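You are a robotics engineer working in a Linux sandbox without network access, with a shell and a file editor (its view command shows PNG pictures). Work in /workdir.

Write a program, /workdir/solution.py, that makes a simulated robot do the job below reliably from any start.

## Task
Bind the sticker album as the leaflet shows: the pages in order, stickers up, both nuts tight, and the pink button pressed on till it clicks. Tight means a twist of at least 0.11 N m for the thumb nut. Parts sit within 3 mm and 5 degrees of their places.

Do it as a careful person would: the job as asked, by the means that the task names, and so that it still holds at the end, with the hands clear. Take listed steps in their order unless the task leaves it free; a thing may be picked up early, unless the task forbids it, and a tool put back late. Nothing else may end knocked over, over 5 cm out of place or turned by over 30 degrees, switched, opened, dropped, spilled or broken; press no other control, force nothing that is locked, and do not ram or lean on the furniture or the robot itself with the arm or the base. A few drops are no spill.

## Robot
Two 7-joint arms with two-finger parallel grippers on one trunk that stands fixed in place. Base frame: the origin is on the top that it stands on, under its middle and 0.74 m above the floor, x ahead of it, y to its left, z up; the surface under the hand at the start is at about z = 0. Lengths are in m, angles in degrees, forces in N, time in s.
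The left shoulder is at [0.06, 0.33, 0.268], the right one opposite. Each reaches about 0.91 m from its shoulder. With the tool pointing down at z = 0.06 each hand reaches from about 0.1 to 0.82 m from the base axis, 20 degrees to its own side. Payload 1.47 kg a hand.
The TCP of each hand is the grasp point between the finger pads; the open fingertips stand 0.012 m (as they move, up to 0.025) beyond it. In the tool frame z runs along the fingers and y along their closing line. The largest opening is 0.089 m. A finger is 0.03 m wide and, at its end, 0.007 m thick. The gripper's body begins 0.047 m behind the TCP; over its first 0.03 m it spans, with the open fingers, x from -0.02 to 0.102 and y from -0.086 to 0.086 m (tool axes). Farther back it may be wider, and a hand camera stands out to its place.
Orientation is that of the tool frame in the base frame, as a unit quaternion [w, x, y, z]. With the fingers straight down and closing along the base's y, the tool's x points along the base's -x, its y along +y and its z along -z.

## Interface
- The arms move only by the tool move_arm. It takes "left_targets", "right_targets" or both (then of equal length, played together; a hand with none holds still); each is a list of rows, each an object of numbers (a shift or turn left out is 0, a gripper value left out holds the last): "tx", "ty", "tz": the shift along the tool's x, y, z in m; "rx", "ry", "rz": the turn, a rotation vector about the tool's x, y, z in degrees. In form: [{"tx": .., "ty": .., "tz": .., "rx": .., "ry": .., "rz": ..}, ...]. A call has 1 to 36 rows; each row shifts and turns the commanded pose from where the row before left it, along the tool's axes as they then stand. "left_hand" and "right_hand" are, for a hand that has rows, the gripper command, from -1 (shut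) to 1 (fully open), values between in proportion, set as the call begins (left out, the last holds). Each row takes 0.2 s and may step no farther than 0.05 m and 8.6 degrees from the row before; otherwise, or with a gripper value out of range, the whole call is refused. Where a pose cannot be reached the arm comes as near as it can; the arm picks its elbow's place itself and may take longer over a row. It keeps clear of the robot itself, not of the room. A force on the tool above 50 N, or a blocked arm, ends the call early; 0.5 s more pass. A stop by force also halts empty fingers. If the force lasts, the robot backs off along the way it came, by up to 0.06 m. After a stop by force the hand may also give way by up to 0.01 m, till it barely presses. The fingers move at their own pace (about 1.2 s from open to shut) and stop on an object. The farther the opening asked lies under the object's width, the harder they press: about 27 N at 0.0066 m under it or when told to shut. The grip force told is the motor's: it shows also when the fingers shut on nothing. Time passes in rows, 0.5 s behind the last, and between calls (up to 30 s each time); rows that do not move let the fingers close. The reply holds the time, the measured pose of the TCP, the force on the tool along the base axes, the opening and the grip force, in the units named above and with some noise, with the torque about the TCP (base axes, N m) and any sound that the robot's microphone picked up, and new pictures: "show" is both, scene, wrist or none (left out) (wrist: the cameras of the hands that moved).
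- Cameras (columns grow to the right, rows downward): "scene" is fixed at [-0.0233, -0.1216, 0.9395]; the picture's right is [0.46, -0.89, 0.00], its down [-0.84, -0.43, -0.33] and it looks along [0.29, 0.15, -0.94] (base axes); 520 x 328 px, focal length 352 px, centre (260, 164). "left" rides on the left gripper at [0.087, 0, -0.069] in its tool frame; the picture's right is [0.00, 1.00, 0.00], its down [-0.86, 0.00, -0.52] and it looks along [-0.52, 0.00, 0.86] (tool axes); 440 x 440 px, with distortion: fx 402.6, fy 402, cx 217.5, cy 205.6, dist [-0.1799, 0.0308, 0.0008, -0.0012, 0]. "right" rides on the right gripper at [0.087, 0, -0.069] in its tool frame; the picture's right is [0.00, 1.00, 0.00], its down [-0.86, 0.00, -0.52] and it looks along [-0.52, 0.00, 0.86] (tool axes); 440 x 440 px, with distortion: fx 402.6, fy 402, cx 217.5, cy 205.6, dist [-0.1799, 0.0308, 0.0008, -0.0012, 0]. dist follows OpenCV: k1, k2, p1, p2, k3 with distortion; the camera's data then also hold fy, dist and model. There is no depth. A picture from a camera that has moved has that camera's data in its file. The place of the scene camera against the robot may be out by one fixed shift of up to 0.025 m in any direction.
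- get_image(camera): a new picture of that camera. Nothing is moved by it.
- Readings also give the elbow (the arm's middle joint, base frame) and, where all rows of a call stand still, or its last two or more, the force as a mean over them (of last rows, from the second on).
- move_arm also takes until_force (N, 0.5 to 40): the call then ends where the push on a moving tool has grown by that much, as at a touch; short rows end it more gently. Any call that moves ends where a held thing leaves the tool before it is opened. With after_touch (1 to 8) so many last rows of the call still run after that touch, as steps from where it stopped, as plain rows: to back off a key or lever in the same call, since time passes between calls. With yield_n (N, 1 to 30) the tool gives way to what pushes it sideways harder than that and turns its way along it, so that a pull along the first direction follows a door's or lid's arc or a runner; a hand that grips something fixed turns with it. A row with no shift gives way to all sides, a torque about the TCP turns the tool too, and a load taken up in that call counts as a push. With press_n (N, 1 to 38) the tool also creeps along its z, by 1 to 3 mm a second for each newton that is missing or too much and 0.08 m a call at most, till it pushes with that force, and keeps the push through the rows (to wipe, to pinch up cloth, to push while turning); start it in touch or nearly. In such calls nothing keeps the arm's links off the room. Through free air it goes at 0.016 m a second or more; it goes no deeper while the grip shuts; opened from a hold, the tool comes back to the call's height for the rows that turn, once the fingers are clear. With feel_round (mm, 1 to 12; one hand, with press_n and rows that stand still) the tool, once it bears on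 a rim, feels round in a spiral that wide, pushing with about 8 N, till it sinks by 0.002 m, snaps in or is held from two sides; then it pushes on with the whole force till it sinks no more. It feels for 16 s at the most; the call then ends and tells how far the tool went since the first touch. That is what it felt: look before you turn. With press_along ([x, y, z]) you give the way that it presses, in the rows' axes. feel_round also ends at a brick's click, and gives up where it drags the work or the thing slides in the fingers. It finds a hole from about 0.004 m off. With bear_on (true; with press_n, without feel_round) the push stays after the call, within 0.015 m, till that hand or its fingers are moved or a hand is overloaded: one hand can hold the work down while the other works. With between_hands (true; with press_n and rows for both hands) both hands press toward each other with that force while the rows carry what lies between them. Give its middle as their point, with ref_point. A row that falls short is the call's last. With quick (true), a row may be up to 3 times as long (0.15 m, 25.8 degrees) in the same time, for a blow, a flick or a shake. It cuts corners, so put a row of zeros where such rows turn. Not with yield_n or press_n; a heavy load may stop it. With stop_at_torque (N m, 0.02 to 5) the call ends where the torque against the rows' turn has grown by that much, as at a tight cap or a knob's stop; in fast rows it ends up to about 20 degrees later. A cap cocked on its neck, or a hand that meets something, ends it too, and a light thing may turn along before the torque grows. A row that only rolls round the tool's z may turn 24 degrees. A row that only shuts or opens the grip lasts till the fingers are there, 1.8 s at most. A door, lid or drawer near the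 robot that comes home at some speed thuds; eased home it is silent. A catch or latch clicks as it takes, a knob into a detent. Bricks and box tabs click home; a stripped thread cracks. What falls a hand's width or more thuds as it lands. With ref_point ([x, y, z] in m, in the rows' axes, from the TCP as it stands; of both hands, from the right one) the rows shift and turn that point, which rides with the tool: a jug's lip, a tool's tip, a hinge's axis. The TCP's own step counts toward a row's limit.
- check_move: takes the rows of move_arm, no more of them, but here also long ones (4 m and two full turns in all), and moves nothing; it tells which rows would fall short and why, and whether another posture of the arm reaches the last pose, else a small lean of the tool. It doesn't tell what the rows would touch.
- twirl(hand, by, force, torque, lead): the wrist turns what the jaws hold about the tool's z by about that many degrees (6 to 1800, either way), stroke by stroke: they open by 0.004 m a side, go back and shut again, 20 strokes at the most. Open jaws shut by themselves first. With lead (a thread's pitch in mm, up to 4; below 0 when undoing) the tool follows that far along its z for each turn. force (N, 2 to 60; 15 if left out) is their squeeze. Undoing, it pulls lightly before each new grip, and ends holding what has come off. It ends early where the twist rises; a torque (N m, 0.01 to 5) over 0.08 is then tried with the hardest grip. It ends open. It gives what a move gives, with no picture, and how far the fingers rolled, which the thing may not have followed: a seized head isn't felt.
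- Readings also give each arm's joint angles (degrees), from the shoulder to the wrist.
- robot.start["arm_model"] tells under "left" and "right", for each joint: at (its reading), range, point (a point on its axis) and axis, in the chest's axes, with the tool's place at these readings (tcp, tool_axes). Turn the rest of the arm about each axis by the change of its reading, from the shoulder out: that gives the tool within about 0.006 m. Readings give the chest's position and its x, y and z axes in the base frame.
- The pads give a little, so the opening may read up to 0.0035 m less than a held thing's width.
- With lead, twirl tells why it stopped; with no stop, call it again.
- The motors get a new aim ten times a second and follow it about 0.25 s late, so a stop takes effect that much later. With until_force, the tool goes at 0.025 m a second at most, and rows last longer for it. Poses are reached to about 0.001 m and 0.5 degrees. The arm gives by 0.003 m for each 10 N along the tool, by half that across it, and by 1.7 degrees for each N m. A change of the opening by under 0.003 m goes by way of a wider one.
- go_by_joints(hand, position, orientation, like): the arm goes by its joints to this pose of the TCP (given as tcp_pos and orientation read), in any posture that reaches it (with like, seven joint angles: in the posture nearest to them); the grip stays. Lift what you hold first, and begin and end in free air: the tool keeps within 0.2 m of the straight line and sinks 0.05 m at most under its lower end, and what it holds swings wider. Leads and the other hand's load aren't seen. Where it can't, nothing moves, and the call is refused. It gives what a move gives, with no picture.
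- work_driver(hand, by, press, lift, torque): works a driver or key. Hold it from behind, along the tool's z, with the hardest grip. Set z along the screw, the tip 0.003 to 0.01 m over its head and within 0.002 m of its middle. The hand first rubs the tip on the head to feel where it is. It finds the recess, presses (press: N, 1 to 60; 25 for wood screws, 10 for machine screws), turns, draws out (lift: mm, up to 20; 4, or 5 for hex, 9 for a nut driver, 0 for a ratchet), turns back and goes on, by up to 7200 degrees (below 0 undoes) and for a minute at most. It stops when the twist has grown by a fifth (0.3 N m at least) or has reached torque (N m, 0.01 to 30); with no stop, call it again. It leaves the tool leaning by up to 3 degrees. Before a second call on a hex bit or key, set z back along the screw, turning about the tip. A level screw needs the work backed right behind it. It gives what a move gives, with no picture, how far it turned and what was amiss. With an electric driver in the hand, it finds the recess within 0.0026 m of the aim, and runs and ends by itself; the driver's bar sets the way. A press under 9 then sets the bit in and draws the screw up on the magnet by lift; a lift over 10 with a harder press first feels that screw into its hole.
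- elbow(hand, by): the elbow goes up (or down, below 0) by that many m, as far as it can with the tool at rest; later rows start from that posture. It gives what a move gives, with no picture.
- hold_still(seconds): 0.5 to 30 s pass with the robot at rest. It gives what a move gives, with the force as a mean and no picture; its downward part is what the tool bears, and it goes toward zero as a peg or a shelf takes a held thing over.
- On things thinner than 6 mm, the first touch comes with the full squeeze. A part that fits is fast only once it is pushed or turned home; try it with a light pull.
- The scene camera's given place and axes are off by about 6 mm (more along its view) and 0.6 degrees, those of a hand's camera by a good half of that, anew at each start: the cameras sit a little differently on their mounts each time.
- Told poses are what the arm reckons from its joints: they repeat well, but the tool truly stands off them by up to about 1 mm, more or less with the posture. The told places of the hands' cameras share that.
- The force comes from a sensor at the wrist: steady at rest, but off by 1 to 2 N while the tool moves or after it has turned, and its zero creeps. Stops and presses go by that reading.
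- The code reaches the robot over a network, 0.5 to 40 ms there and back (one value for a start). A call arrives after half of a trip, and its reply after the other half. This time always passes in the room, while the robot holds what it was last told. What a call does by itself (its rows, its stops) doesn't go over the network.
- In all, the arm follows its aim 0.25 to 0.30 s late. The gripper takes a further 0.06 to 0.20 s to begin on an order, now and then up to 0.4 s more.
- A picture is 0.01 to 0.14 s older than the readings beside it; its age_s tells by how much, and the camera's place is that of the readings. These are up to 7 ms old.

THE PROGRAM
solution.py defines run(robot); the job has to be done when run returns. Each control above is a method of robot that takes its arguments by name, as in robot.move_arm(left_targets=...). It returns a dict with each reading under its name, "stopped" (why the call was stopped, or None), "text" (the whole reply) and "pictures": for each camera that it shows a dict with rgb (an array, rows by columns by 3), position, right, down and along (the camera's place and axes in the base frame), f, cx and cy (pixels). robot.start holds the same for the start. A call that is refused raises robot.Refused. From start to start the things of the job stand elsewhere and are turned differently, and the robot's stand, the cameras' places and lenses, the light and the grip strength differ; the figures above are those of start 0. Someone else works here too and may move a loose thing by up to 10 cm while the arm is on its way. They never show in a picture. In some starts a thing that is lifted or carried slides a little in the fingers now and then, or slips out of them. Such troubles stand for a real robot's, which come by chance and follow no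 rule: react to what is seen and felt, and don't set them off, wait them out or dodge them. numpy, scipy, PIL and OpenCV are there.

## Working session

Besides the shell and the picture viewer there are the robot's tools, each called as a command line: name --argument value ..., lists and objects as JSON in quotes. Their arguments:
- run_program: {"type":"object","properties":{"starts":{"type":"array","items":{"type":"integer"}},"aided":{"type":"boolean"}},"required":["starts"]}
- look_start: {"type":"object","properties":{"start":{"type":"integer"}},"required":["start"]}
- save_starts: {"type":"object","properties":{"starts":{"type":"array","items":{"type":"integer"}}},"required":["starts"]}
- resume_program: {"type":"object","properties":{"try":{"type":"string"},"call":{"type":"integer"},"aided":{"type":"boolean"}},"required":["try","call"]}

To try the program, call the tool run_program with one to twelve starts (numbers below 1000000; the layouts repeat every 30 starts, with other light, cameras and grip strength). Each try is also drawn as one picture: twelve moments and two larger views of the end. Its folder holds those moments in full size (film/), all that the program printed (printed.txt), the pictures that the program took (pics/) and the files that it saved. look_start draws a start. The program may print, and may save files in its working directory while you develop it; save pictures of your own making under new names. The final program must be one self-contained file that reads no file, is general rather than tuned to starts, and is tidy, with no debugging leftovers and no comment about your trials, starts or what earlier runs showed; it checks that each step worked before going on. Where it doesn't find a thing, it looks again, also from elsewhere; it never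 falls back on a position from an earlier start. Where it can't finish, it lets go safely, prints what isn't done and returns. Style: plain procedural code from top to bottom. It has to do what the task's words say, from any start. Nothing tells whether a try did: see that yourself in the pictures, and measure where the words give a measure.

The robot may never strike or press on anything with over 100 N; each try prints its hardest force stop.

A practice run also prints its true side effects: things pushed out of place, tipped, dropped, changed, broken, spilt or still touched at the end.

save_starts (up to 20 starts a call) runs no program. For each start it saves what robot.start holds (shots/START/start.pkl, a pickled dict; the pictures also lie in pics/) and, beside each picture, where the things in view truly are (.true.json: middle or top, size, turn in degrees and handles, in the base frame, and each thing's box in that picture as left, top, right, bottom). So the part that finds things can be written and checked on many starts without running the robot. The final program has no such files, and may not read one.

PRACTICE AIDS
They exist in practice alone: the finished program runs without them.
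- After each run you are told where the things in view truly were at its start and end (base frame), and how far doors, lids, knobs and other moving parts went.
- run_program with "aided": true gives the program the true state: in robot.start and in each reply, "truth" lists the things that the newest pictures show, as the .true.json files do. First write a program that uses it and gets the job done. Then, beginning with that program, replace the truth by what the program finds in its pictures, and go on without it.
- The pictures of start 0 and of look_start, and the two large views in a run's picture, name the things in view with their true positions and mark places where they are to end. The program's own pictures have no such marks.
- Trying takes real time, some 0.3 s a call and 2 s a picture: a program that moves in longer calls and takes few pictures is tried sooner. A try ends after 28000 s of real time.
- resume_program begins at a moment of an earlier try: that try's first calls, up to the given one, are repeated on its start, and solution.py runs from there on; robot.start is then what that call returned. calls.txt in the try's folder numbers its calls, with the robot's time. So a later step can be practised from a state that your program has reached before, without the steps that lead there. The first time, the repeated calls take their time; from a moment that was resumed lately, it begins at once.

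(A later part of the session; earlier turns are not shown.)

```bash
cd /workdir && cat src/30_flat.py src/40_small.py
```

```text
# ---------------------------------------------------------------- pages, cover and bar

def stack_height(name):
    """The height of the stack under this part, over the album's back."""
    return sum(THICK[below] for below in FLATS[:FLATS.index(name)])


def seat(hand, name):
    """Where a part belongs."""
    return S['album'][hand] @ frame([POST_X if name == 'bar' else 0, 0,
                                     stack_height(name) + THICK[name]])


def facing(name, pose, way=(1, 0, 0)):
    """The bar fits either way round; of its two frames this is the one whose x points that way."""
    return pose @ frame([0, 0, 0], rot_z(180 * (name == 'bar' and pose[:3, 0] @ way < 0)))


def flat_grip(name, pose, station, yaw):
    """The upright tool's pose across a part's width at a station along it, the fingertips well
    below its underside."""
    edges = apply(pose, grid([-HALF_WIDTH[name], HALF_WIDTH[name]], [station]))
    tips = edges[:, 2].min() - THICK[name] - (0.003 if name == 'bar' else 0.0055)
    z = tips + tip_depth(2 * HALF_WIDTH[name])
    return tool_pose([*edges.mean(0)[:2], z], heading(pose[:3, 1]) - 90 + yaw)


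def flat_grips(name, pose, hands, turns=(90, -90)):
    """Yields the grips with which a part can be both taken and put in, as the hand, its turn
    against the part and the tool's pose. None of them meets the index tab."""
    for station, turn, hand in product(STATIONS, turns, hands):
        take = flat_grip(name, pose, station, turn * SIDE[hand])
        put = flat_grip(name, seat(hand, name), station, turn * SIDE[hand])
        down = [at_height(take, TRAVEL_Z), at_height(take, 0.1), take]
        if (abs(station - TAB_Y.get(name, 1)) > 0.0255 and has_room(take, 0.07)
                and posture(hand, down) is not None and posture(hand, [put]) is not None):
            yield hand, turn, take


def span(name, pose):
    """A part's width as seen from above."""
    return 2 * HALF_WIDTH[name] * np.hypot(*pose[:2, 0])


def free_grips(hand, turn, name, pose):
    """The tool's poses that grip a part, the deepest first, each with how far above it the tool
    has to stop, lest the closing fingers catch what the part lies on."""
    grips, across = [], span(name, pose)
    for _, _, take in flat_grips(name, pose, [hand], [turn]):
        short = max(tip_depth(across) - tip_depth(opening) - clearance(take, opening, 0.001)
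                    for opening in (across + 0.01, across - 0.01))
        over_board = take[2, 3] + short - tip_depth(across) < BOARD_Z + 0.001
        if short < 0.0076 and abs(pose[2, 0]) < np.sin(np.radians(STEEP)):
            cost = max(short, 0) + np.linalg.norm((take - pose)[:2, 3]) / 20
            grips.append((cost, take, 0 if over_board else max(0, short + 0.0003)))
    return [grip[1:] for grip in sorted(grips, key=lambda grip: grip[0])]


def shove_ways(name, pose):
    """Yields strokes of the shut fingers that push a part along its length, as the hand and the
    tool's first and last pose. Those that lead away from the album come first."""
    along, low = unit(pose[:3, 1] * [1, 1, 0]), -np.copysign(HALF_WIDTH[name], pose[2, 0])
    away = np.copysign(1, along @ (pose[:3, 3] - S['middle']))
    shares = (0.6, 1, 0, 1.3, -0.6, -1, -1.3)
    for sign, stroke, share in product((away, -away), (0.07, 0.045), shares):
        band = np.clip(share * low + np.array([-FINGER_HALF, FINGER_HALF]), -abs(low), abs(low))
        top = apply(pose, grid(band, [-sign * HALF_LENGTH]))[:, 2].max()
        start = apply(pose, [share * low, -sign * (HALF_LENGTH + 0.025), 0])
        ways = []
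        for hand, turn in product(SIDE, (90, -90)):
            path = [tool_pose(start + sign * along * way, heading(along) + turn)
                    for way in np.linspace(0, stroke, 10)]
            z = max(p[2, 3] - clearance(p, 0, 0.002) for p in path)
            first, last = at_height(path[0], z), at_height(path[-1], z)
            if z - tip_depth(0) < top - 0.0015 and reaches(hand, first) and reaches(hand, last):
                ways.append((hand, first, last))
        if ways:
            yield min(ways, key=lambda way: abs(wrist_roll(*way[:2])))


def shove(hand, first, last):
    """Goes down behind a part and pushes it. Tells whether the fingers got down."""
    print('SHOVE', hand, fmt(first), fmt(last))  #DBG
    set_gap(hand, 0)
    if not travel(hand, at_height(first, max(0.11, first[2, 3] + 0.03)), [first, last]):
        return False
    touched = feel(hand, shifted(first, [0, 0, -0.003]), 4, 0.002)
    down = tool(hand)[2, 3] < first[2, 3] + 0.002
    if down:
        glide(hand, shifted(S['aim'][hand], [0, 0, 0.0005 if touched else 0.004]))
        feel(hand, at_height(last, S['aim'][hand][2, 3]), 6)
        glide(hand, shifted(S['aim'][hand], 0.004 * unit(first[:3, 3] - last[:3, 3])))
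    rise(hand, 0.11, 0.01)
    return down


def measure_flat(hand, name, guess):
    """The exact pose of a part that lies under the hand, or None. One picture tells little about
    height and tilt, so a pose level on the supports is preferred where it fits as well."""
    pic = look(hand)
    near = [pose for pose in spot_flats(pic, name)
            if np.linalg.norm(pose[:3, 3] - guess[:3, 3]) < 0.03]
    pose = facing(name, (near + [guess])[0], guess[:3, 0])
    pose, score = fit_flat(pic, name, pose, (0.005, 0.005, 0.005, 4, 4, 5), searches=(10, 5, 3))
    eye, z = camera(pic)[:3, 3], rest_height(name)
    place = eye + (pose[:3, 3] - eye) * (z - eye[2]) / (pose[2, 3] - eye[2])
    level, fit = fit_flat(pic, name, frame(place, rot_z(heading(pose[:3, 0]))),
                          (0.005, 0.005, 0.0001, 0.05, 0.05, 5), searches=(5, 3))
    if fit > score - 0.15 * (slant(pose[:3, 2]) < 4 and abs(pose[2, 3] - z) < 0.005):
        pose, score = level, max(fit, score)
    return pose if score > 0.55 and shows_margin(pic, name, pose) else None


def find_flat(name, swap):
    """Looks for a part, and then at it from close by; with swap, using the worse placed hand. Gives
    the hand that stands over it, its turn against the part and the part's exact pose."""
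    for guess in sightings(lambda pic: spot_flats(pic, name)):
        guess = facing(name, guess)
        hands = hands_for(guess[:3, 3])
        for hand, turn, take in flat_grips(name, guess, hands[::-1] if swap else hands):
            z = max(0.11, guess[2, 3] + 0.075)
            hover = at_height(flat_grip(name, guess, 0, turn * SIDE[hand]), z)
            set_gap(hand, FULL_GAP)
            if travel(hand, hover, [take]) or travel(hand, at_height(take, z), [take]):
                pose = measure_flat(hand, name, guess)
                if pose is not None:
                    return hand, turn, pose
                break
    raise Trouble(f'the {name} part was not found')


def take_flat(hand, name, pose, take, stop):
    """Picks up a part that lies under the hand. Where the fingertips cannot get below it they
    press only lightly, lest they ride up over its edges. Gives its pose in the hand, or None."""
    width, across = 2 * HALF_WIDTH[name], span(name, pose)
    top = take[2, 3] + 0.02 + width * abs(pose[2, 0]) + 0.03 * abs(pose[2, 1])
    glide(hand, at_height(take, top), **jaws(hand, across + 0.01))
    growth = tip_depth(across) - tip_depth(gap(hand))
    touched = feel(hand, shifted(take, [0, 0, stop]))
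    if touched:
        glide(hand, shifted(S['aim'][hand], [0, 0, growth - 0.0005]))
    squeeze = 0.0037 if touched or stop > 0.002 else 0.012
    if tool(hand)[2, 3] < take[2, 3] + 0.009:
        set_gap(hand, across - squeeze)
        if holds(hand) and abs(gap(hand) - across + 0.001) < 0.004:
            held = inverse(tool(hand)) @ pose
            S['home'].setdefault(name, pose)
            rise(hand, tool(hand)[2, 3] + 0.01, 0.005)
            return held
        set_gap(hand, width + 0.01)
    rise(hand, 0.1, 0.01)
    return None


def measure_held(hand, name, held):
    """The pose of a flat part in the hand, where it may have slid, or None."""
    pic = look(hand)
    kept, kept_score = fit_flat(pic, name, tool(hand) @ held, (0.002, 0.005, 0.0005, 0.5, 2, 2),
                                searches=(10, 5, 3))
    best, best_score = kept, kept_score + 0.08 * (kept_score > 0.7)
    for slide, sink, tip in ((0, 0, 0), (0, -0.004, 0), (0.006, 0, 0), (-0.006, 0, 0), (0, 0, 8),
                             (0, 0, -8), (0, 0.004, 0), (0.013, 0, 0), (-0.013, 0, 0),
                             (0, 0, 17), (0, 0, -17)):
        if best_score > 0.9:
            break
        guess = tool(hand) @ held @ frame([0, slide, sink], rot([np.radians(tip), 0, 0]))
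        pose, score = fit_flat(pic, name, guess, (0.002, 0.01, 0.004, 10, 4, 2))
        if score > best_score:
            best, best_score = pose, score
    return inverse(tool(hand)) @ best if best_score > 0.6 else None


def tips_height(hand, pose):
    """The height of the lowest fingertip corner with the tool at a pose."""
    reach = gap(hand) / 2 + 0.007
    corners = grid([-FINGER_HALF, FINGER_HALF], [-reach, reach]) + [0, 0, tip_depth(gap(hand))]
    return apply(pose, corners)[:, 2].min()


def put_back(hand, name, held):
    """Lays the held part down where it was first found."""
    upright = tool_pose([0, 0, 0], tool_yaw(S['aim'][hand]))
    part, home = upright @ held, S['home'][name]
    turn = rot_z(heading(home[:3, 1]) - heading(part[:3, 1]))
    pose = frame(home[:3, 3], turn) @ shifted(upright, -part[:3, 3])
    hang = abs(part[2, 0]) * HALF_WIDTH[name] + abs(part[2, 1]) * HALF_LENGTH
    z = S['middle'][2] + POST_HEIGHT + 0.018 + hang - part[2, 3]
    print('PUT BACK', name, fmt(part))  #DBG
    rise(hand, z, 0.01)
    if holds(hand):
        carry(hand, at_height(pose, z))
    if holds(hand):
        glide(hand, shifted(pose, [0, 0, hang + 0.012]), 0.01)
        feel(hand, shifted(pose, [0, 0, -0.004]))


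def thread_flat(hand, name, held):
    """Lowers the held part over the posts, till the fingertips are just above the stack. One that
    sits askew in the fingers, or will not go on, is put back."""
    target = seat(hand, name)
    tips = S['album'][hand][2, 3] + POST_HEIGHT
    over = at_height(S['album'][hand], tips + THICK[name] + 0.014)
    for offset in ((0, 0), (0, 0), (0, 0.0012), (0, -0.0012), (0.0012, 0), (-0.0012, 0)):
        if not holds(hand) or slant(-held[:3, 2]) > ASKEW:
            break
        rise(hand, (over @ inverse(held))[2, 3], 0.01)
        if holds(hand):
            carry(hand, over @ inverse(held))
        seen = measure_held(hand, name, held) if holds(hand) else None
        if seen is None:
            break
        held = seen
        print('HELD', name, fmt(inverse(held)))  #DBG
        if slant(-held[:3, 2]) > ASKEW:
            break
        aim = shifted(target, [*offset, 0]) @ inverse(held)
        start = shifted(aim, [0, 0, tips + THICK[name] + 0.002 - target[2, 3]])
        glide(hand, shifted(start, [0, 0, 0.008]), 0.01)
        if not feel(hand, start, 5, 0.004):
            settle(hand, start)
            if not feel(hand, shifted(start, [0, 0, -0.008]), 7, 0.001):
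                short = target[2, 3] - THICK[name] + 0.001 - tips_height(hand, aim)
                feel(hand, shifted(aim, [0, 0, max(short, 0)]), 7, 0.003)
                return
        print('BLOCKED', name)  #DBG
        rise(hand, start[2, 3] + 0.012, 0.004)
    if holds(hand):
        put_back(hand, name, held)


def press_on(hand, pose, top, push):
    """Presses on a part with shut fingertips. Gives how far it stands above the given top."""
    pose = at_height(pose, top + tip_depth(0))
    above = S['middle'][2] + POST_HEIGHT + 0.016 + tip_depth(0)
    rise(hand, above, 0.01)
    glide(hand, at_height(pose, above))
    set_gap(hand, 0)
    feel(hand, shifted(pose, [0, 0, -0.005]), push, 0.001)
    proud = tool(hand)[2, 3] - pose[2, 3] + TIP_GIVE
    print('HOME %.1f' % (proud * 1000), S['clicked'])  #DBG
    rise(hand, 0.1)
    return proud


def on_posts(hand, name, pose):
    """Whether both holes of a part at this pose lie at the posts."""
    holes = grid([0 if name == 'bar' else POST_X], [-POST_Y, POST_Y])
    misses = apply(pose, holes) - apply(seat(hand, name), holes)
    return np.linalg.norm(misses[:, :2], axis=1).max() < 0.0035


def seat_miss(hand, name):
    """Looks at the album. Gives a part's pose against its place if it is on both posts, or None."""
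    rise(hand, 0.095, 0.01)
    glide(hand, view_pose(seat(hand, name)[:3, 3], tool_yaw(S['aim'][hand]), 0.11),
          **jaws(hand, FULL_GAP))
    pic = look(hand)
    track_posts(pic)
    target = seat(hand, name)
    pose, score = fit_flat(pic, name, target, (0.003, 0.003, 0.003, 3, 3, 3), True, (6, 4, 3))
    for guess in spot_flats(pic, name):
        other, fit = fit_flat(pic, name, facing(name, guess), (0.003, 0.003, 0.003, 3, 3, 3), True)
        if fit > score + 0.05 and np.linalg.norm(other[:3, 3] - target[:3, 3]) < 0.15:
            pose, score = other, fit
    print('SEAT', name, fmt(inverse(target) @ pose), '%.2f' % score, shows_margin(pic, name, pose, (-1, 1)), on_posts(hand, name, pose))  #DBG
    if score > 0.55 and on_posts(hand, name, pose) and shows_margin(pic, name, pose, (-1, 1)):
        return inverse(target) @ pose
    return None


def is_seated(hand, name):
    """Whether a part lies in its place. One that hangs on the posts is pressed down."""
    miss = seat_miss(hand, name)
    if miss is None or abs(miss[2, 3]) < 0.0022 and slant(miss[:3, 2]) < 2.5:
        return miss is not None
    between = tool_pose(apply(S['album'][hand], [POST_X, 0, 0]), tool_yaw(S['aim'][hand]))
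    return (abs(press_on(hand, between, seat(hand, name)[2, 3], 6)) < 0.002
            and seat_miss(hand, name) is not None)


def move_flat(hand, turn, name, pose, misses):
    """Takes a part to the posts and lets go. One that leans too steeply to be gripped, or leaves
    the fingers no room, is only pushed clear. After each miss another way is tried. Tells whether
    the part was picked up."""
    grips = free_grips(hand, turn, name, pose)[:3]
    print('FOUND', name, fmt(inverse(S['album'][hand]) @ pose), 'grips', [(round((inverse(pose) @ t)[1, 3] * 1000), round(s * 1000, 1)) for t, s in grips], 'misses', misses)  #DBG
    choice = misses % (len(grips) + 2)
    if choice >= len(grips):
        ways = list(shove_ways(name, pose))
        skip = 5 * (misses - len(grips)) % max(len(ways), 1)
        for way in ways[skip:] + ways[:skip]:
            if shove(*way):
                break
        return False
    held = take_flat(hand, name, pose, *grips[choice])
    if held is None:
        return False
    thread_flat(hand, name, held)
    if holds(hand):
        set_gap(hand, gap(hand) + 0.008)
    return True


def bind_flat(name):
    """Puts a page, the cover or the bar on the posts, from wherever it is or has fallen."""
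    last, misses = np.zeros(3), 0
    for _ in range(16):
        hand, turn, pose = find_flat(name, misses % 4 == 3)
        misses = misses + 1 if np.linalg.norm(pose[:3, 3] - last) < 0.01 else 0
        last = pose[:3, 3]
        there = misses == 0 and on_posts(hand, name, pose)
        if (there or move_flat(hand, turn, name, pose, misses)) and is_seated(hand, name):
            S['stack'] += THICK[name]
            return
        print('NOT SEATED', name)  #DBG
        S['views'] = []
    raise Trouble(f'the {name} part is not on the posts')


# ---------------------------------------------------------------- seeing nuts and button

def round_patches(pic, name, z):
    """The patches that could be a nut or the button at about this height, with their places."""
    found = []
    for contour in patches(pic, name):
        (u, v), radius = cv2.minEnclosingCircle(contour)
        place = on_plane(pic, [[u, v]], z)[0]
        size = 2 * radius * apply(inverse(camera(pic)), place)[2] / pic['f']
        fill = cv2.contourArea(cv2.convexHull(contour)) / (np.pi * radius ** 2)
        if 0.015 < size < 0.034 and fill > 0.5:
            found.append((place, contour))
    return found


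def spot_rounds(pic, name):
    """Rough places of the loose things in a picture that look like a nut or the button."""
    found, eye = [], camera(pic)[:3, 3]
    for place, _ in round_patches(pic, name, BOARD_Z + HEIGHT[name] / 2):
        if not floor_at(place):
            place = eye + (place - eye) * (eye[2] - HEIGHT[name] / 2) / (eye[2] - place[2])
        fixed = any(np.linalg.norm(np.cross(unit(place - eye), done - eye)) < 0.009
                    for done in S['fixed'])
        if on_table(place, 0.015) and not fixed:
            found.append(place)
    return found


def round_frame(middle, axis):
    """A round part's frame: in its middle, z pointing from its bore to its cap."""
    turn = np.cross([0, 0, 1], unit(axis))
    return frame(middle, rot(unit(turn + [1e-9, 0, 0]) * np.radians(slant(unit(axis)))))


def ring(radius, z, count=24):
    angles = np.linspace(0, 2 * np.pi, count, endpoint=False)
    return np.c_[radius * np.cos(angles), radius * np.sin(angles), np.full(count, z)]


def extents(ways, basis):
    """How far a bundle of rays reaches to each side of the basis's last axis."""
    local = ways @ basis
    return (local[:, :2] / local[:, 2:] @ ring(1, 0)[:, :2].T).max(0)


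def bore_evidence(pic, name, pose):
    """Above zero where the end that is in view looks as it should: dark in the middle for the
    bore's end, plain for the cap."""
    toward = pose[:3, 2] @ unit(camera(pic)[:3, 3] - pose[:3, 3])
    z = np.sign(toward) * HEIGHT[name] / 2
    middle, around = (sample(pic['smooth'], project(pic, apply(pose, ring(radius, z)))).max(2)
                      for radius in (0.0012, 0.0055))
    darkness = np.clip(0.72 - np.median(middle) / np.percentile(around, 25), -0.25, 0.25) * 4
    return -darkness * np.sign(toward) * np.clip(2.5 * abs(toward) - 0.4, 0, 1)


def fit_round(pics, name, place):
    """The pose of a nut or the button from its silhouettes in pictures from several sides, or
    None."""
    views = []
    for pic in pics:
        near = [(np.linalg.norm(at - place), contour)
                for at, contour in round_patches(pic, name, place[2])]
        distance, contour = min(near, key=lambda item: item[0], default=(1, None))
        if distance < 0.025:
            ways = rays(pic, contour)
            basis = round_frame(place, ways.mean(0))[:3, :3]
            views.append((pic, camera(pic)[:3, 3], basis, extents(ways, basis)))
    if len(views) < 2:
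        return None
    body = np.vstack([ring(radius, z - HEIGHT[name] / 2) for radius, z in PROFILE[name]])

    def pose_at(start, x):
        return nudge(start, np.r_[x[:5], 0])

    def misses(x, start):
        points = apply(pose_at(start, x), body)
        return np.concatenate([(extents(points - eye, basis) - seen) * np.linalg.norm(place - eye)
                               for _, eye, basis, seen in views]) + x[5]

    def penalised(x, start):
        return np.r_[softened(misses(x, start) / 0.00025), x[5] / 0.0001]

    across = np.vstack([basis[:, :2].T for _, _, basis, _ in views])
    offsets = np.concatenate([eye @ basis[:, :2] for _, eye, basis, _ in views])
    middle = np.linalg.lstsq(across, offsets, rcond=None)[0]
    found = []
    for axis in np.vstack([[[0, 0, 1], [0, 0, -1]], ring(1, 0.6, 5), -ring(1, 0.6, 5)]):
        start = round_frame(middle, axis)
        best = least_squares(penalised, np.zeros(6), x_scale=[0.001] * 3 + [0.2, 0.2, 0.0003],
                             args=(start,), max_nfev=15)
        pose = pose_at(start, best.x)
        evidence = sum(bore_evidence(pic, name, pose) for pic, *_ in views)
        found.append((best.cost - 4 * evidence, np.median(np.abs(misses(best.x, start))), pose))
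    _, error, pose = min(found, key=lambda item: item[0])
    cost = _  #DBG
    print('ROUND', name, [p['n'] for p, *_ in views], (pose[:3, 3] * 1000).round(1), 'tilt %.0f to %.0f' % (slant(pose[:3, 2]), heading(pose[:3, 2])), 'err %.2f cost %.1f' % (error * 1000, cost), 'next', min([(round(c, 1), round(slant(p[:3, 2]))) for c, e, p in found if p[:3, 2] @ pose[:3, 2] < 0.9], default=None), [round(float(bore_evidence(p, name, pose)), 1) for p, *_ in views])  #DBG
    return pose if error < 0.0006 and np.linalg.norm(pose[:3, 3] - place) < 0.04 else None


def close_views(hand, place):
    """Tool poses from which a place is seen from close by, each from another side."""
    toward, used = heading(shoulder(hand) - place[:2]), []
    for turn in (0, 45, -45, 90, -90, 135, -135, *range(-180, 180, 10)):
        if any(abs(wrap(turn - other)) < 20 for other in used):
            continue
        for back, up in ((0, 0.065), (0.05, 0.065), (0.1, 0.09), (0.14, 0.12)):
            pose = tool_pose(place + [0, 0, up], toward + turn) @ frame([back, 0, 0])
            if clearance(pose, FULL_GAP, 0.01) > 0.008 and reaches(hand, pose):
                used.append(turn)
                yield pose
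                break


def measure_round(name, place):
    """Looks at a round part from three sides. Gives the hand and the part's pose, or Nones."""
    for hand in hands_for(place):
        pics = []
        for pose in close_views(hand, place):
            set_gap(hand, FULL_GAP)
            if travel(hand, pose):
                pics.append(look(hand))
                if not any(np.linalg.norm(at - place) < 0.03
                           for at, _ in round_patches(pics[0], name, place[2])):
                    return None, None
            if len(pics) >= 3:
                part = fit_round(pics, name, place)
                if part is not None or len(pics) > 3:
                    break
        else:
            part = fit_round(pics, name, place)
        if part is not None:
            S['others'] = [at for pic in pics for kind in HEIGHT for at in spot_rounds(pic, kind)
                           if np.linalg.norm(at[:2] - part[:2, 3]) > 0.015]
            return hand, part
    return None, None


def find_round(name, places):
    """Looks for a nut or the button, first at these places. Gives the hand that measured it and
    the part's pose."""
    for place in chain(places, sightings(lambda pic: spot_rounds(pic, name))):
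        seer, part = measure_round(name, place)
        if seer:
            if min(slant(part[:3, 2]), slant(-part[:3, 2])) < 14:
                part = round_frame(part[:3, 3], part[:3, 2] * [0, 0, 1])
            S['leaflet'] = max(S['leaflet'], part[0, 3] - S['middle'][0] + 0.008)
            return seer, part
    raise Trouble(f'a {name} was not found')
```

```bash
cd /workdir && ls runs/040_start606 runs/040_start606/film; tail -110 runs/040_start606/calls.txt | cut -c1-220
```

```text
runs/040_start606:
calls.txt
film
film.png
pics
printed.txt
solution.py

runs/040_start606/film:
00_0s.png
01_27s.png
02_61s.png
03_83s.png
04_107s.png
05_136s.png
06_192s.png
07_241s.png
08_298s.png
09_430s.png
10_660s.png
11_790s.png
252 383.1 s twirl
253 388.3 s move_arm
254 389.0 s move_arm
255 389.7 s move_arm
256 429.9 s twirl
257 435.0 s move_arm
258 435.8 s move_arm
259 436.5 s move_arm
260 437.2 s move_arm
261 477.8 s twirl
262 482.9 s move_arm
263 483.7 s move_arm
264 484.4 s move_arm
265 485.1 s move_arm
266 485.9 s move_arm
267 486.6 s move_arm
268 500.7 s twirl
269 502.0 s move_arm
270 502.9 s move_arm
271 504.3 s move_arm
272 507.9 s move_arm
273 508.7 s move_arm
274 510.6 s move_arm
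275 511.6 s move_arm
276 513.0 s go_by_joints
277 514.3 s move_arm
278 515.1 s move_arm
279 516.3 s move_arm
280 518.3 s go_by_joints
281 519.1 s move_arm
282 519.8 s move_arm
283 520.6 s move_arm
284 522.1 s go_by_joints
285 523.0 s move_arm
286 523.8 s move_arm
287 524.8 s move_arm
288 526.5 s go_by_joints
289 527.6 s move_arm
290 528.4 s move_arm
291 530.9 s move_arm
292 532.1 s move_arm
293 534.2 s go_by_joints
294 535.3 s move_arm
295 536.4 s move_arm
296 537.2 s move_arm
297 539.5 s move_arm
298 540.7 s move_arm
299 542.0 s move_arm
300 542.8 s move_arm
301 547.1 s move_arm
302 549.2 s move_arm
303 550.1 s move_arm
304 551.9 s move_arm
305 553.1 s move_arm
306 555.8 s go_by_joints
307 558.9 s go_by_joints
308 560.0 s move_arm
309 560.8 s move_arm
310 561.9 s move_arm
311 563.6 s go_by_joints
312 564.7 s move_arm
313 565.4 s move_arm
314 566.6 s move_arm
315 569.1 s go_by_joints
316 570.2 s move_arm
317 571.0 s move_arm
318 575.1 s move_arm
319 576.3 s move_arm
320 577.9 s go_by_joints
321 579.1 s move_arm
322 580.3 s move_arm
323 581.0 s move_arm
324 581.8 s move_arm
325 582.5 s move_arm
326 583.2 s move_arm
327 585.6 s move_arm
328 586.9 s move_arm
329 588.3 s move_arm
330 591.2 s move_arm
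331 592.2 s move_arm
332 593.1 s move_arm
333 596.1 s move_arm
334 597.2 s move_arm
335 598.2 s hold_still
336 599.2 s move_arm
337 599.9 s move_arm
338 603.2 s move_arm
339 604.1 s move_arm
340 605.1 s hold_still
341 606.9 s move_arm
342 607.8 s move_arm
343 608.6 s move_arm
344 609.3 s move_arm
345 660.2 s twirl
346 661.0 s move_arm
347 661.7 s move_arm
348 710.9 s twirl
349 711.7 s move_arm
350 761.5 s twirl
351 762.2 s move_arm
352 775.3 s twirl
353 776.4 s move_arm
354 777.5 s move_arm
355 778.9 s move_arm
356 782.1 s move_arm
357 782.9 s move_arm
358 784.6 s move_arm
359 786.2 s move_arm
360 786.9 s move_arm
361 790.2 s go_by_joints
```

```bash
cd /workdir && sed -n 215,256p runs/040_start606/calls.txt | tr '\n' ';'; echo; cat runs/040_start606/printed.txt; ls runs/040_start606/pics | grep png | tr '\n' ' '
```

```text
215 296.4 s move_arm;216 297.1 s move_arm;217 298.3 s move_arm;218 300.8 s go_by_joints;219 302.0 s move_arm;220 302.7 s move_arm;221 306.7 s move_arm;222 307.8 s move_arm;223 309.5 s go_by_joints;224 310.7 s move_arm;225 311.8 s move_arm;226 312.6 s move_arm;227 313.3 s move_arm;228 314.0 s move_arm;229 314.8 s move_arm;230 315.5 s move_arm;231 317.9 s move_arm;232 319.2 s move_arm;233 320.6 s move_arm;234 321.5 s move_arm;235 324.1 s move_arm;236 325.0 s move_arm;237 325.9 s move_arm;238 326.7 s move_arm;239 327.4 s move_arm;240 328.2 s move_arm;241 328.9 s move_arm;242 329.6 s move_arm;243 332.8 s move_arm;244 334.1 s move_arm;245 335.1 s hold_still;246 336.1 s move_arm;247 336.8 s move_arm;248 337.5 s move_arm;249 341.1 s move_arm;250 342.2 s move_arm;251 343.0 s move_arm;252 383.1 s twirl;253 388.3 s move_arm;254 389.0 s move_arm;255 389.7 s move_arm;256 429.9 s twirl;
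Not done: second nut, button (a nut is not tight on the bar)
000_left.png 000_right.png 000_scene.png 003_left.png 006_left.png 008_left.png 011_left.png 013_left.png 016_left.png 026_right.png 029_right.png 032_right.png 034_right.png 037_right.png 048_right.png 057_right.png 068_right.png 075_left.png 084_left.png 097_left.png 102_left.png 110_left.png 123_left.png 129_right.png 137_right.png 147_right.png 151_right.png 159_right.png 169_right.png 175_left.png 183_left.png 193_left.png 197_left.png 205_left.png 220_left.png 224_left.png 232_left.png 241_left.png 247_right.png 251_right.png 256_right.png 320_right.png 324_right.png 328_right.png 332_right.png 353_left.png 357_left.png 361_left.png 
```

View /workdir/runs/040_start606/film.png

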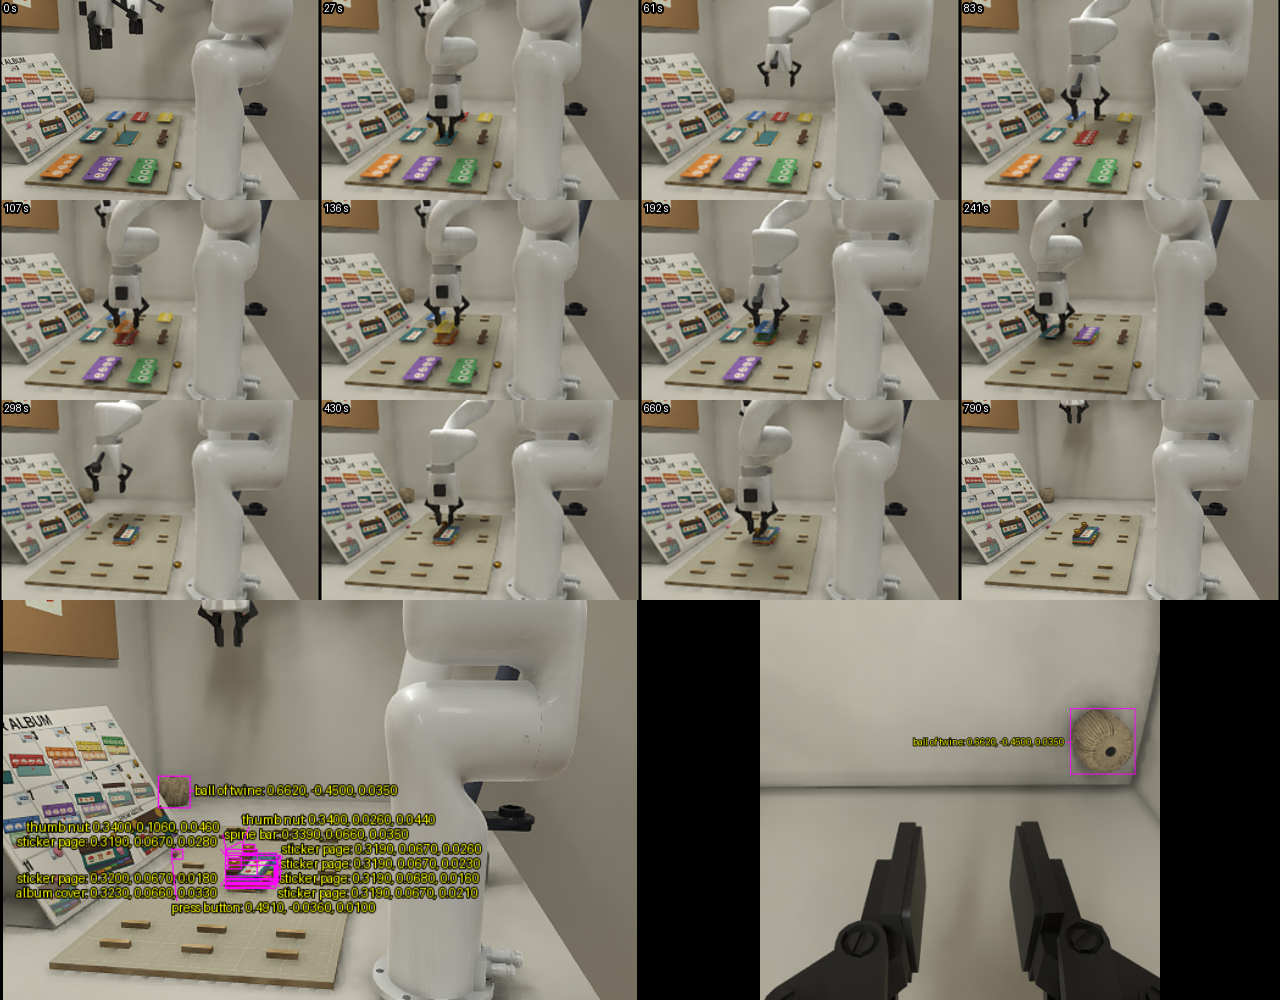

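```bash
cd /workdir && cat build.sh src/95_dbg.py dev/res.py dev/x8.py; cat dev/an.sh dev/lg.sh
```

```text
#!/bin/bash
cd /workdir
if [ "$1" = final ]; then cat src/[0-8]*.py src/90_run.py | grep -v '#DBG' > solution.py; else cat src/*.py $1 > solution.py; fi
python3 -c "import ast;ast.parse(open('solution.py').read())" && wc -l solution.py
import sys, pickle  #DBG
np.set_printoptions(precision=2, suppress=True, linewidth=200)
import builtins, os
def print(*a, **k):
    if not DBG['save'] or str(a[0]).startswith(('Not done', 'Done', '!')): builtins.print(*a, **k)
    if DBG['save']:
        with open('log.txt', 'a') as f: builtins.print(*a, file=f)
DBG = dict(n=0, calls=0, save=True)
def fmt(T):
    return '[%.1f %.1f %.1f | %.1f %.1f %.1f]' % (*(T[:3, 3] * 1000), *np.degrees([np.arcsin(np.clip(-T[1, 2], -1, 1)), np.arcsin(np.clip(T[0, 2], -1, 1))]), heading(T[:3, 0]))
def dbg_call(hand, r, aim):
    DBG['calls'] += 1
    f = sys._getframe(2); names = []
    while f and len(names) < 4:
        if f.f_code.co_name not in ('follow', 'glide'): names.append(f.f_code.co_name)
        f = f.f_back
    T = tool(hand)
    extra = [l for l in r['text'].split('\n') if not any(l.startswith(k) for k in ('clock', 'left_', 'right_', 'chest', 'stops so', 'hardest', 'left joints allow', 'right joints allow', 'pictures'))]
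    print('  .%d %.0fs %s %s [%.1f %.1f %.1f] y%.0f s%.0f' % (DBG['calls'], r['clock'], hand[0], '<'.join(names[:2]), *(T[:3, 3] * 1000), tool_yaw(T), slant(-T[:3, 2])), 'e', None if aim is None else ((T[:3, 3] - aim[:3, 3]) * 1000).round(1), 'F', r[hand + '_wrist_force'], 'g%.1f/%.0f' % (gap(hand) * 1000, r[hand + '_gripper_force']), 'el%.2f' % r[hand + '_elbow'][1], 'J4,7=%.0f,%.0f' % (r[hand + '_joint angles'][3], r[hand + '_joint angles'][6]), 'J5,6=%.0f,%.0f' % tuple(r[hand + '_joint angles'][4:6]), ' ; '.join(extra)[:400])
def dbg_pic(pic):
    if 'n' in pic: return
    DBG['n'] += 1; pic['n'] = DBG['n']
    if DBG['save']:
        print('  PIC', pic['n'])
        pickle.dump({k: v for k, v in pic.items() if k not in ('smooth', 'hsv')} | dict(S={k: S.get(k) for k in ('mount', 'album', 'middle', 'white')}), open('p%03d.pkl' % pic['n'], 'wb'))
def dbg_draw(pic, tag, model, found):
    im = cv2.resize(pic['rgb'], None, fx=2, fy=2, interpolation=cv2.INTER_CUBIC)
    for pts, col in ((found, (255, 0, 255)), (model, (0, 255, 0))):
        for p in pts: cv2.circle(im, tuple(np.round((p * 2 + 0.5) * 8).astype(int).tolist()), 8, col, -1, cv2.LINE_AA, 3)
    cv2.putText(im, tag, (5, 870), 0, 0.7, (255, 255, 0), 2)
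    DBG['last'] = im
    if DBG['save']: cv2.imwrite('f%03d.jpg' % pic['n'], im[..., ::-1])
def dbg_fit(pic, name, pose, edges, score):
    print('  FIT', pic['n'], name, fmt(pose), '%.2f' % score, edges[3])
    dbg_draw(pic, '%s %.2f' % (name, score), project(pic, apply(pose, edges[0])), edges[1])
def dbg_state(tag=''):
    print('STATE', tag, 'at call', DBG['calls'])
    pickle.dump({k: v for k, v in S.items() if k not in ('robot', 'views', 'reading')} | dict(clock=S['reading']['clock']), open('state%s.pkl' % tag, 'wb'))

def resume(robot, f=None):
    import glob
    begin(robot)
    for f in [f] if f else sorted(glob.glob('/workdir/runs/*/state*.pkl'), reverse=True):
        old = pickle.load(open(f, 'rb'))
        if 'FORCE' in globals() or abs(old.get('clock', -9) - robot.start['clock']) < 0.11:
            old.pop('aim'); old.setdefault('width', {h: gap(h) for h in SIDE}); S.update(old); print('RESUME', f); return
    raise RuntimeError('no state')
FORCE = 1
def run(robot):
    resume(robot, '/workdir/runs/033_start266/statenut-40.pkl')
    S['width'] = dict(left=0.009, right=FULL_GAP)
    _find = find_round
    first = [1]
    def fr(name, places):
        if first and first.pop(): places = [apply(S['album']['left'], [POST_X, POST_Y, POST_HEIGHT])]
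        return _find(name, places)
    globals()['find_round'] = fr
    try:
        screw_nut(POST_Y)
        press_button()
        print('Done: the album is bound.')
    except Trouble as trouble:
        print('Not done:', trouble)
    for hand in SIDE:
        park(hand)
#!/bin/bash
# anomalies of a batch
for r in /workdir/runs/$1*; do echo == $(basename $r); grep "^NOT\|^BLOCKED\|^SHOVE\|^PUT\|^PLAN.*put -\?[0-9]\|left the tool\|thud\|pop\|REFUSED\|out of reach\|limit at 50\|blocked\|^LOW \[[0-9]\|^TAP.*None\|^TAP [a-z]* \[ *-\?[1-3]\|^REF [a-z]* \(None\|-\?[2-9]\)" $r/log.txt | sed 's/ e \(None\|\[[^]]*\]\) F.*J5,6=[-0-9,]* / /; s/stopped in row [0-9]* ([a-z]* hand): //; s/; the commanded.*//' | cut -c1-130; done
#!/bin/bash
# short log
grep -v "^  PIC\|^  FIT\|^HELD\|^SEAT.*True\|^touch\|^CAL" /workdir/runs/$1*/log.txt | awk '!/^  \./ || /heard|left the tool|out of reach|above 50|blocked|rolled|would|short/' | sed 's/stopped in row \([0-9]*\) ([a-z]* hand): the force on the tool changed.*/TOUCH/; s/np.float64//g' | cut -c1-${2:-210}
```

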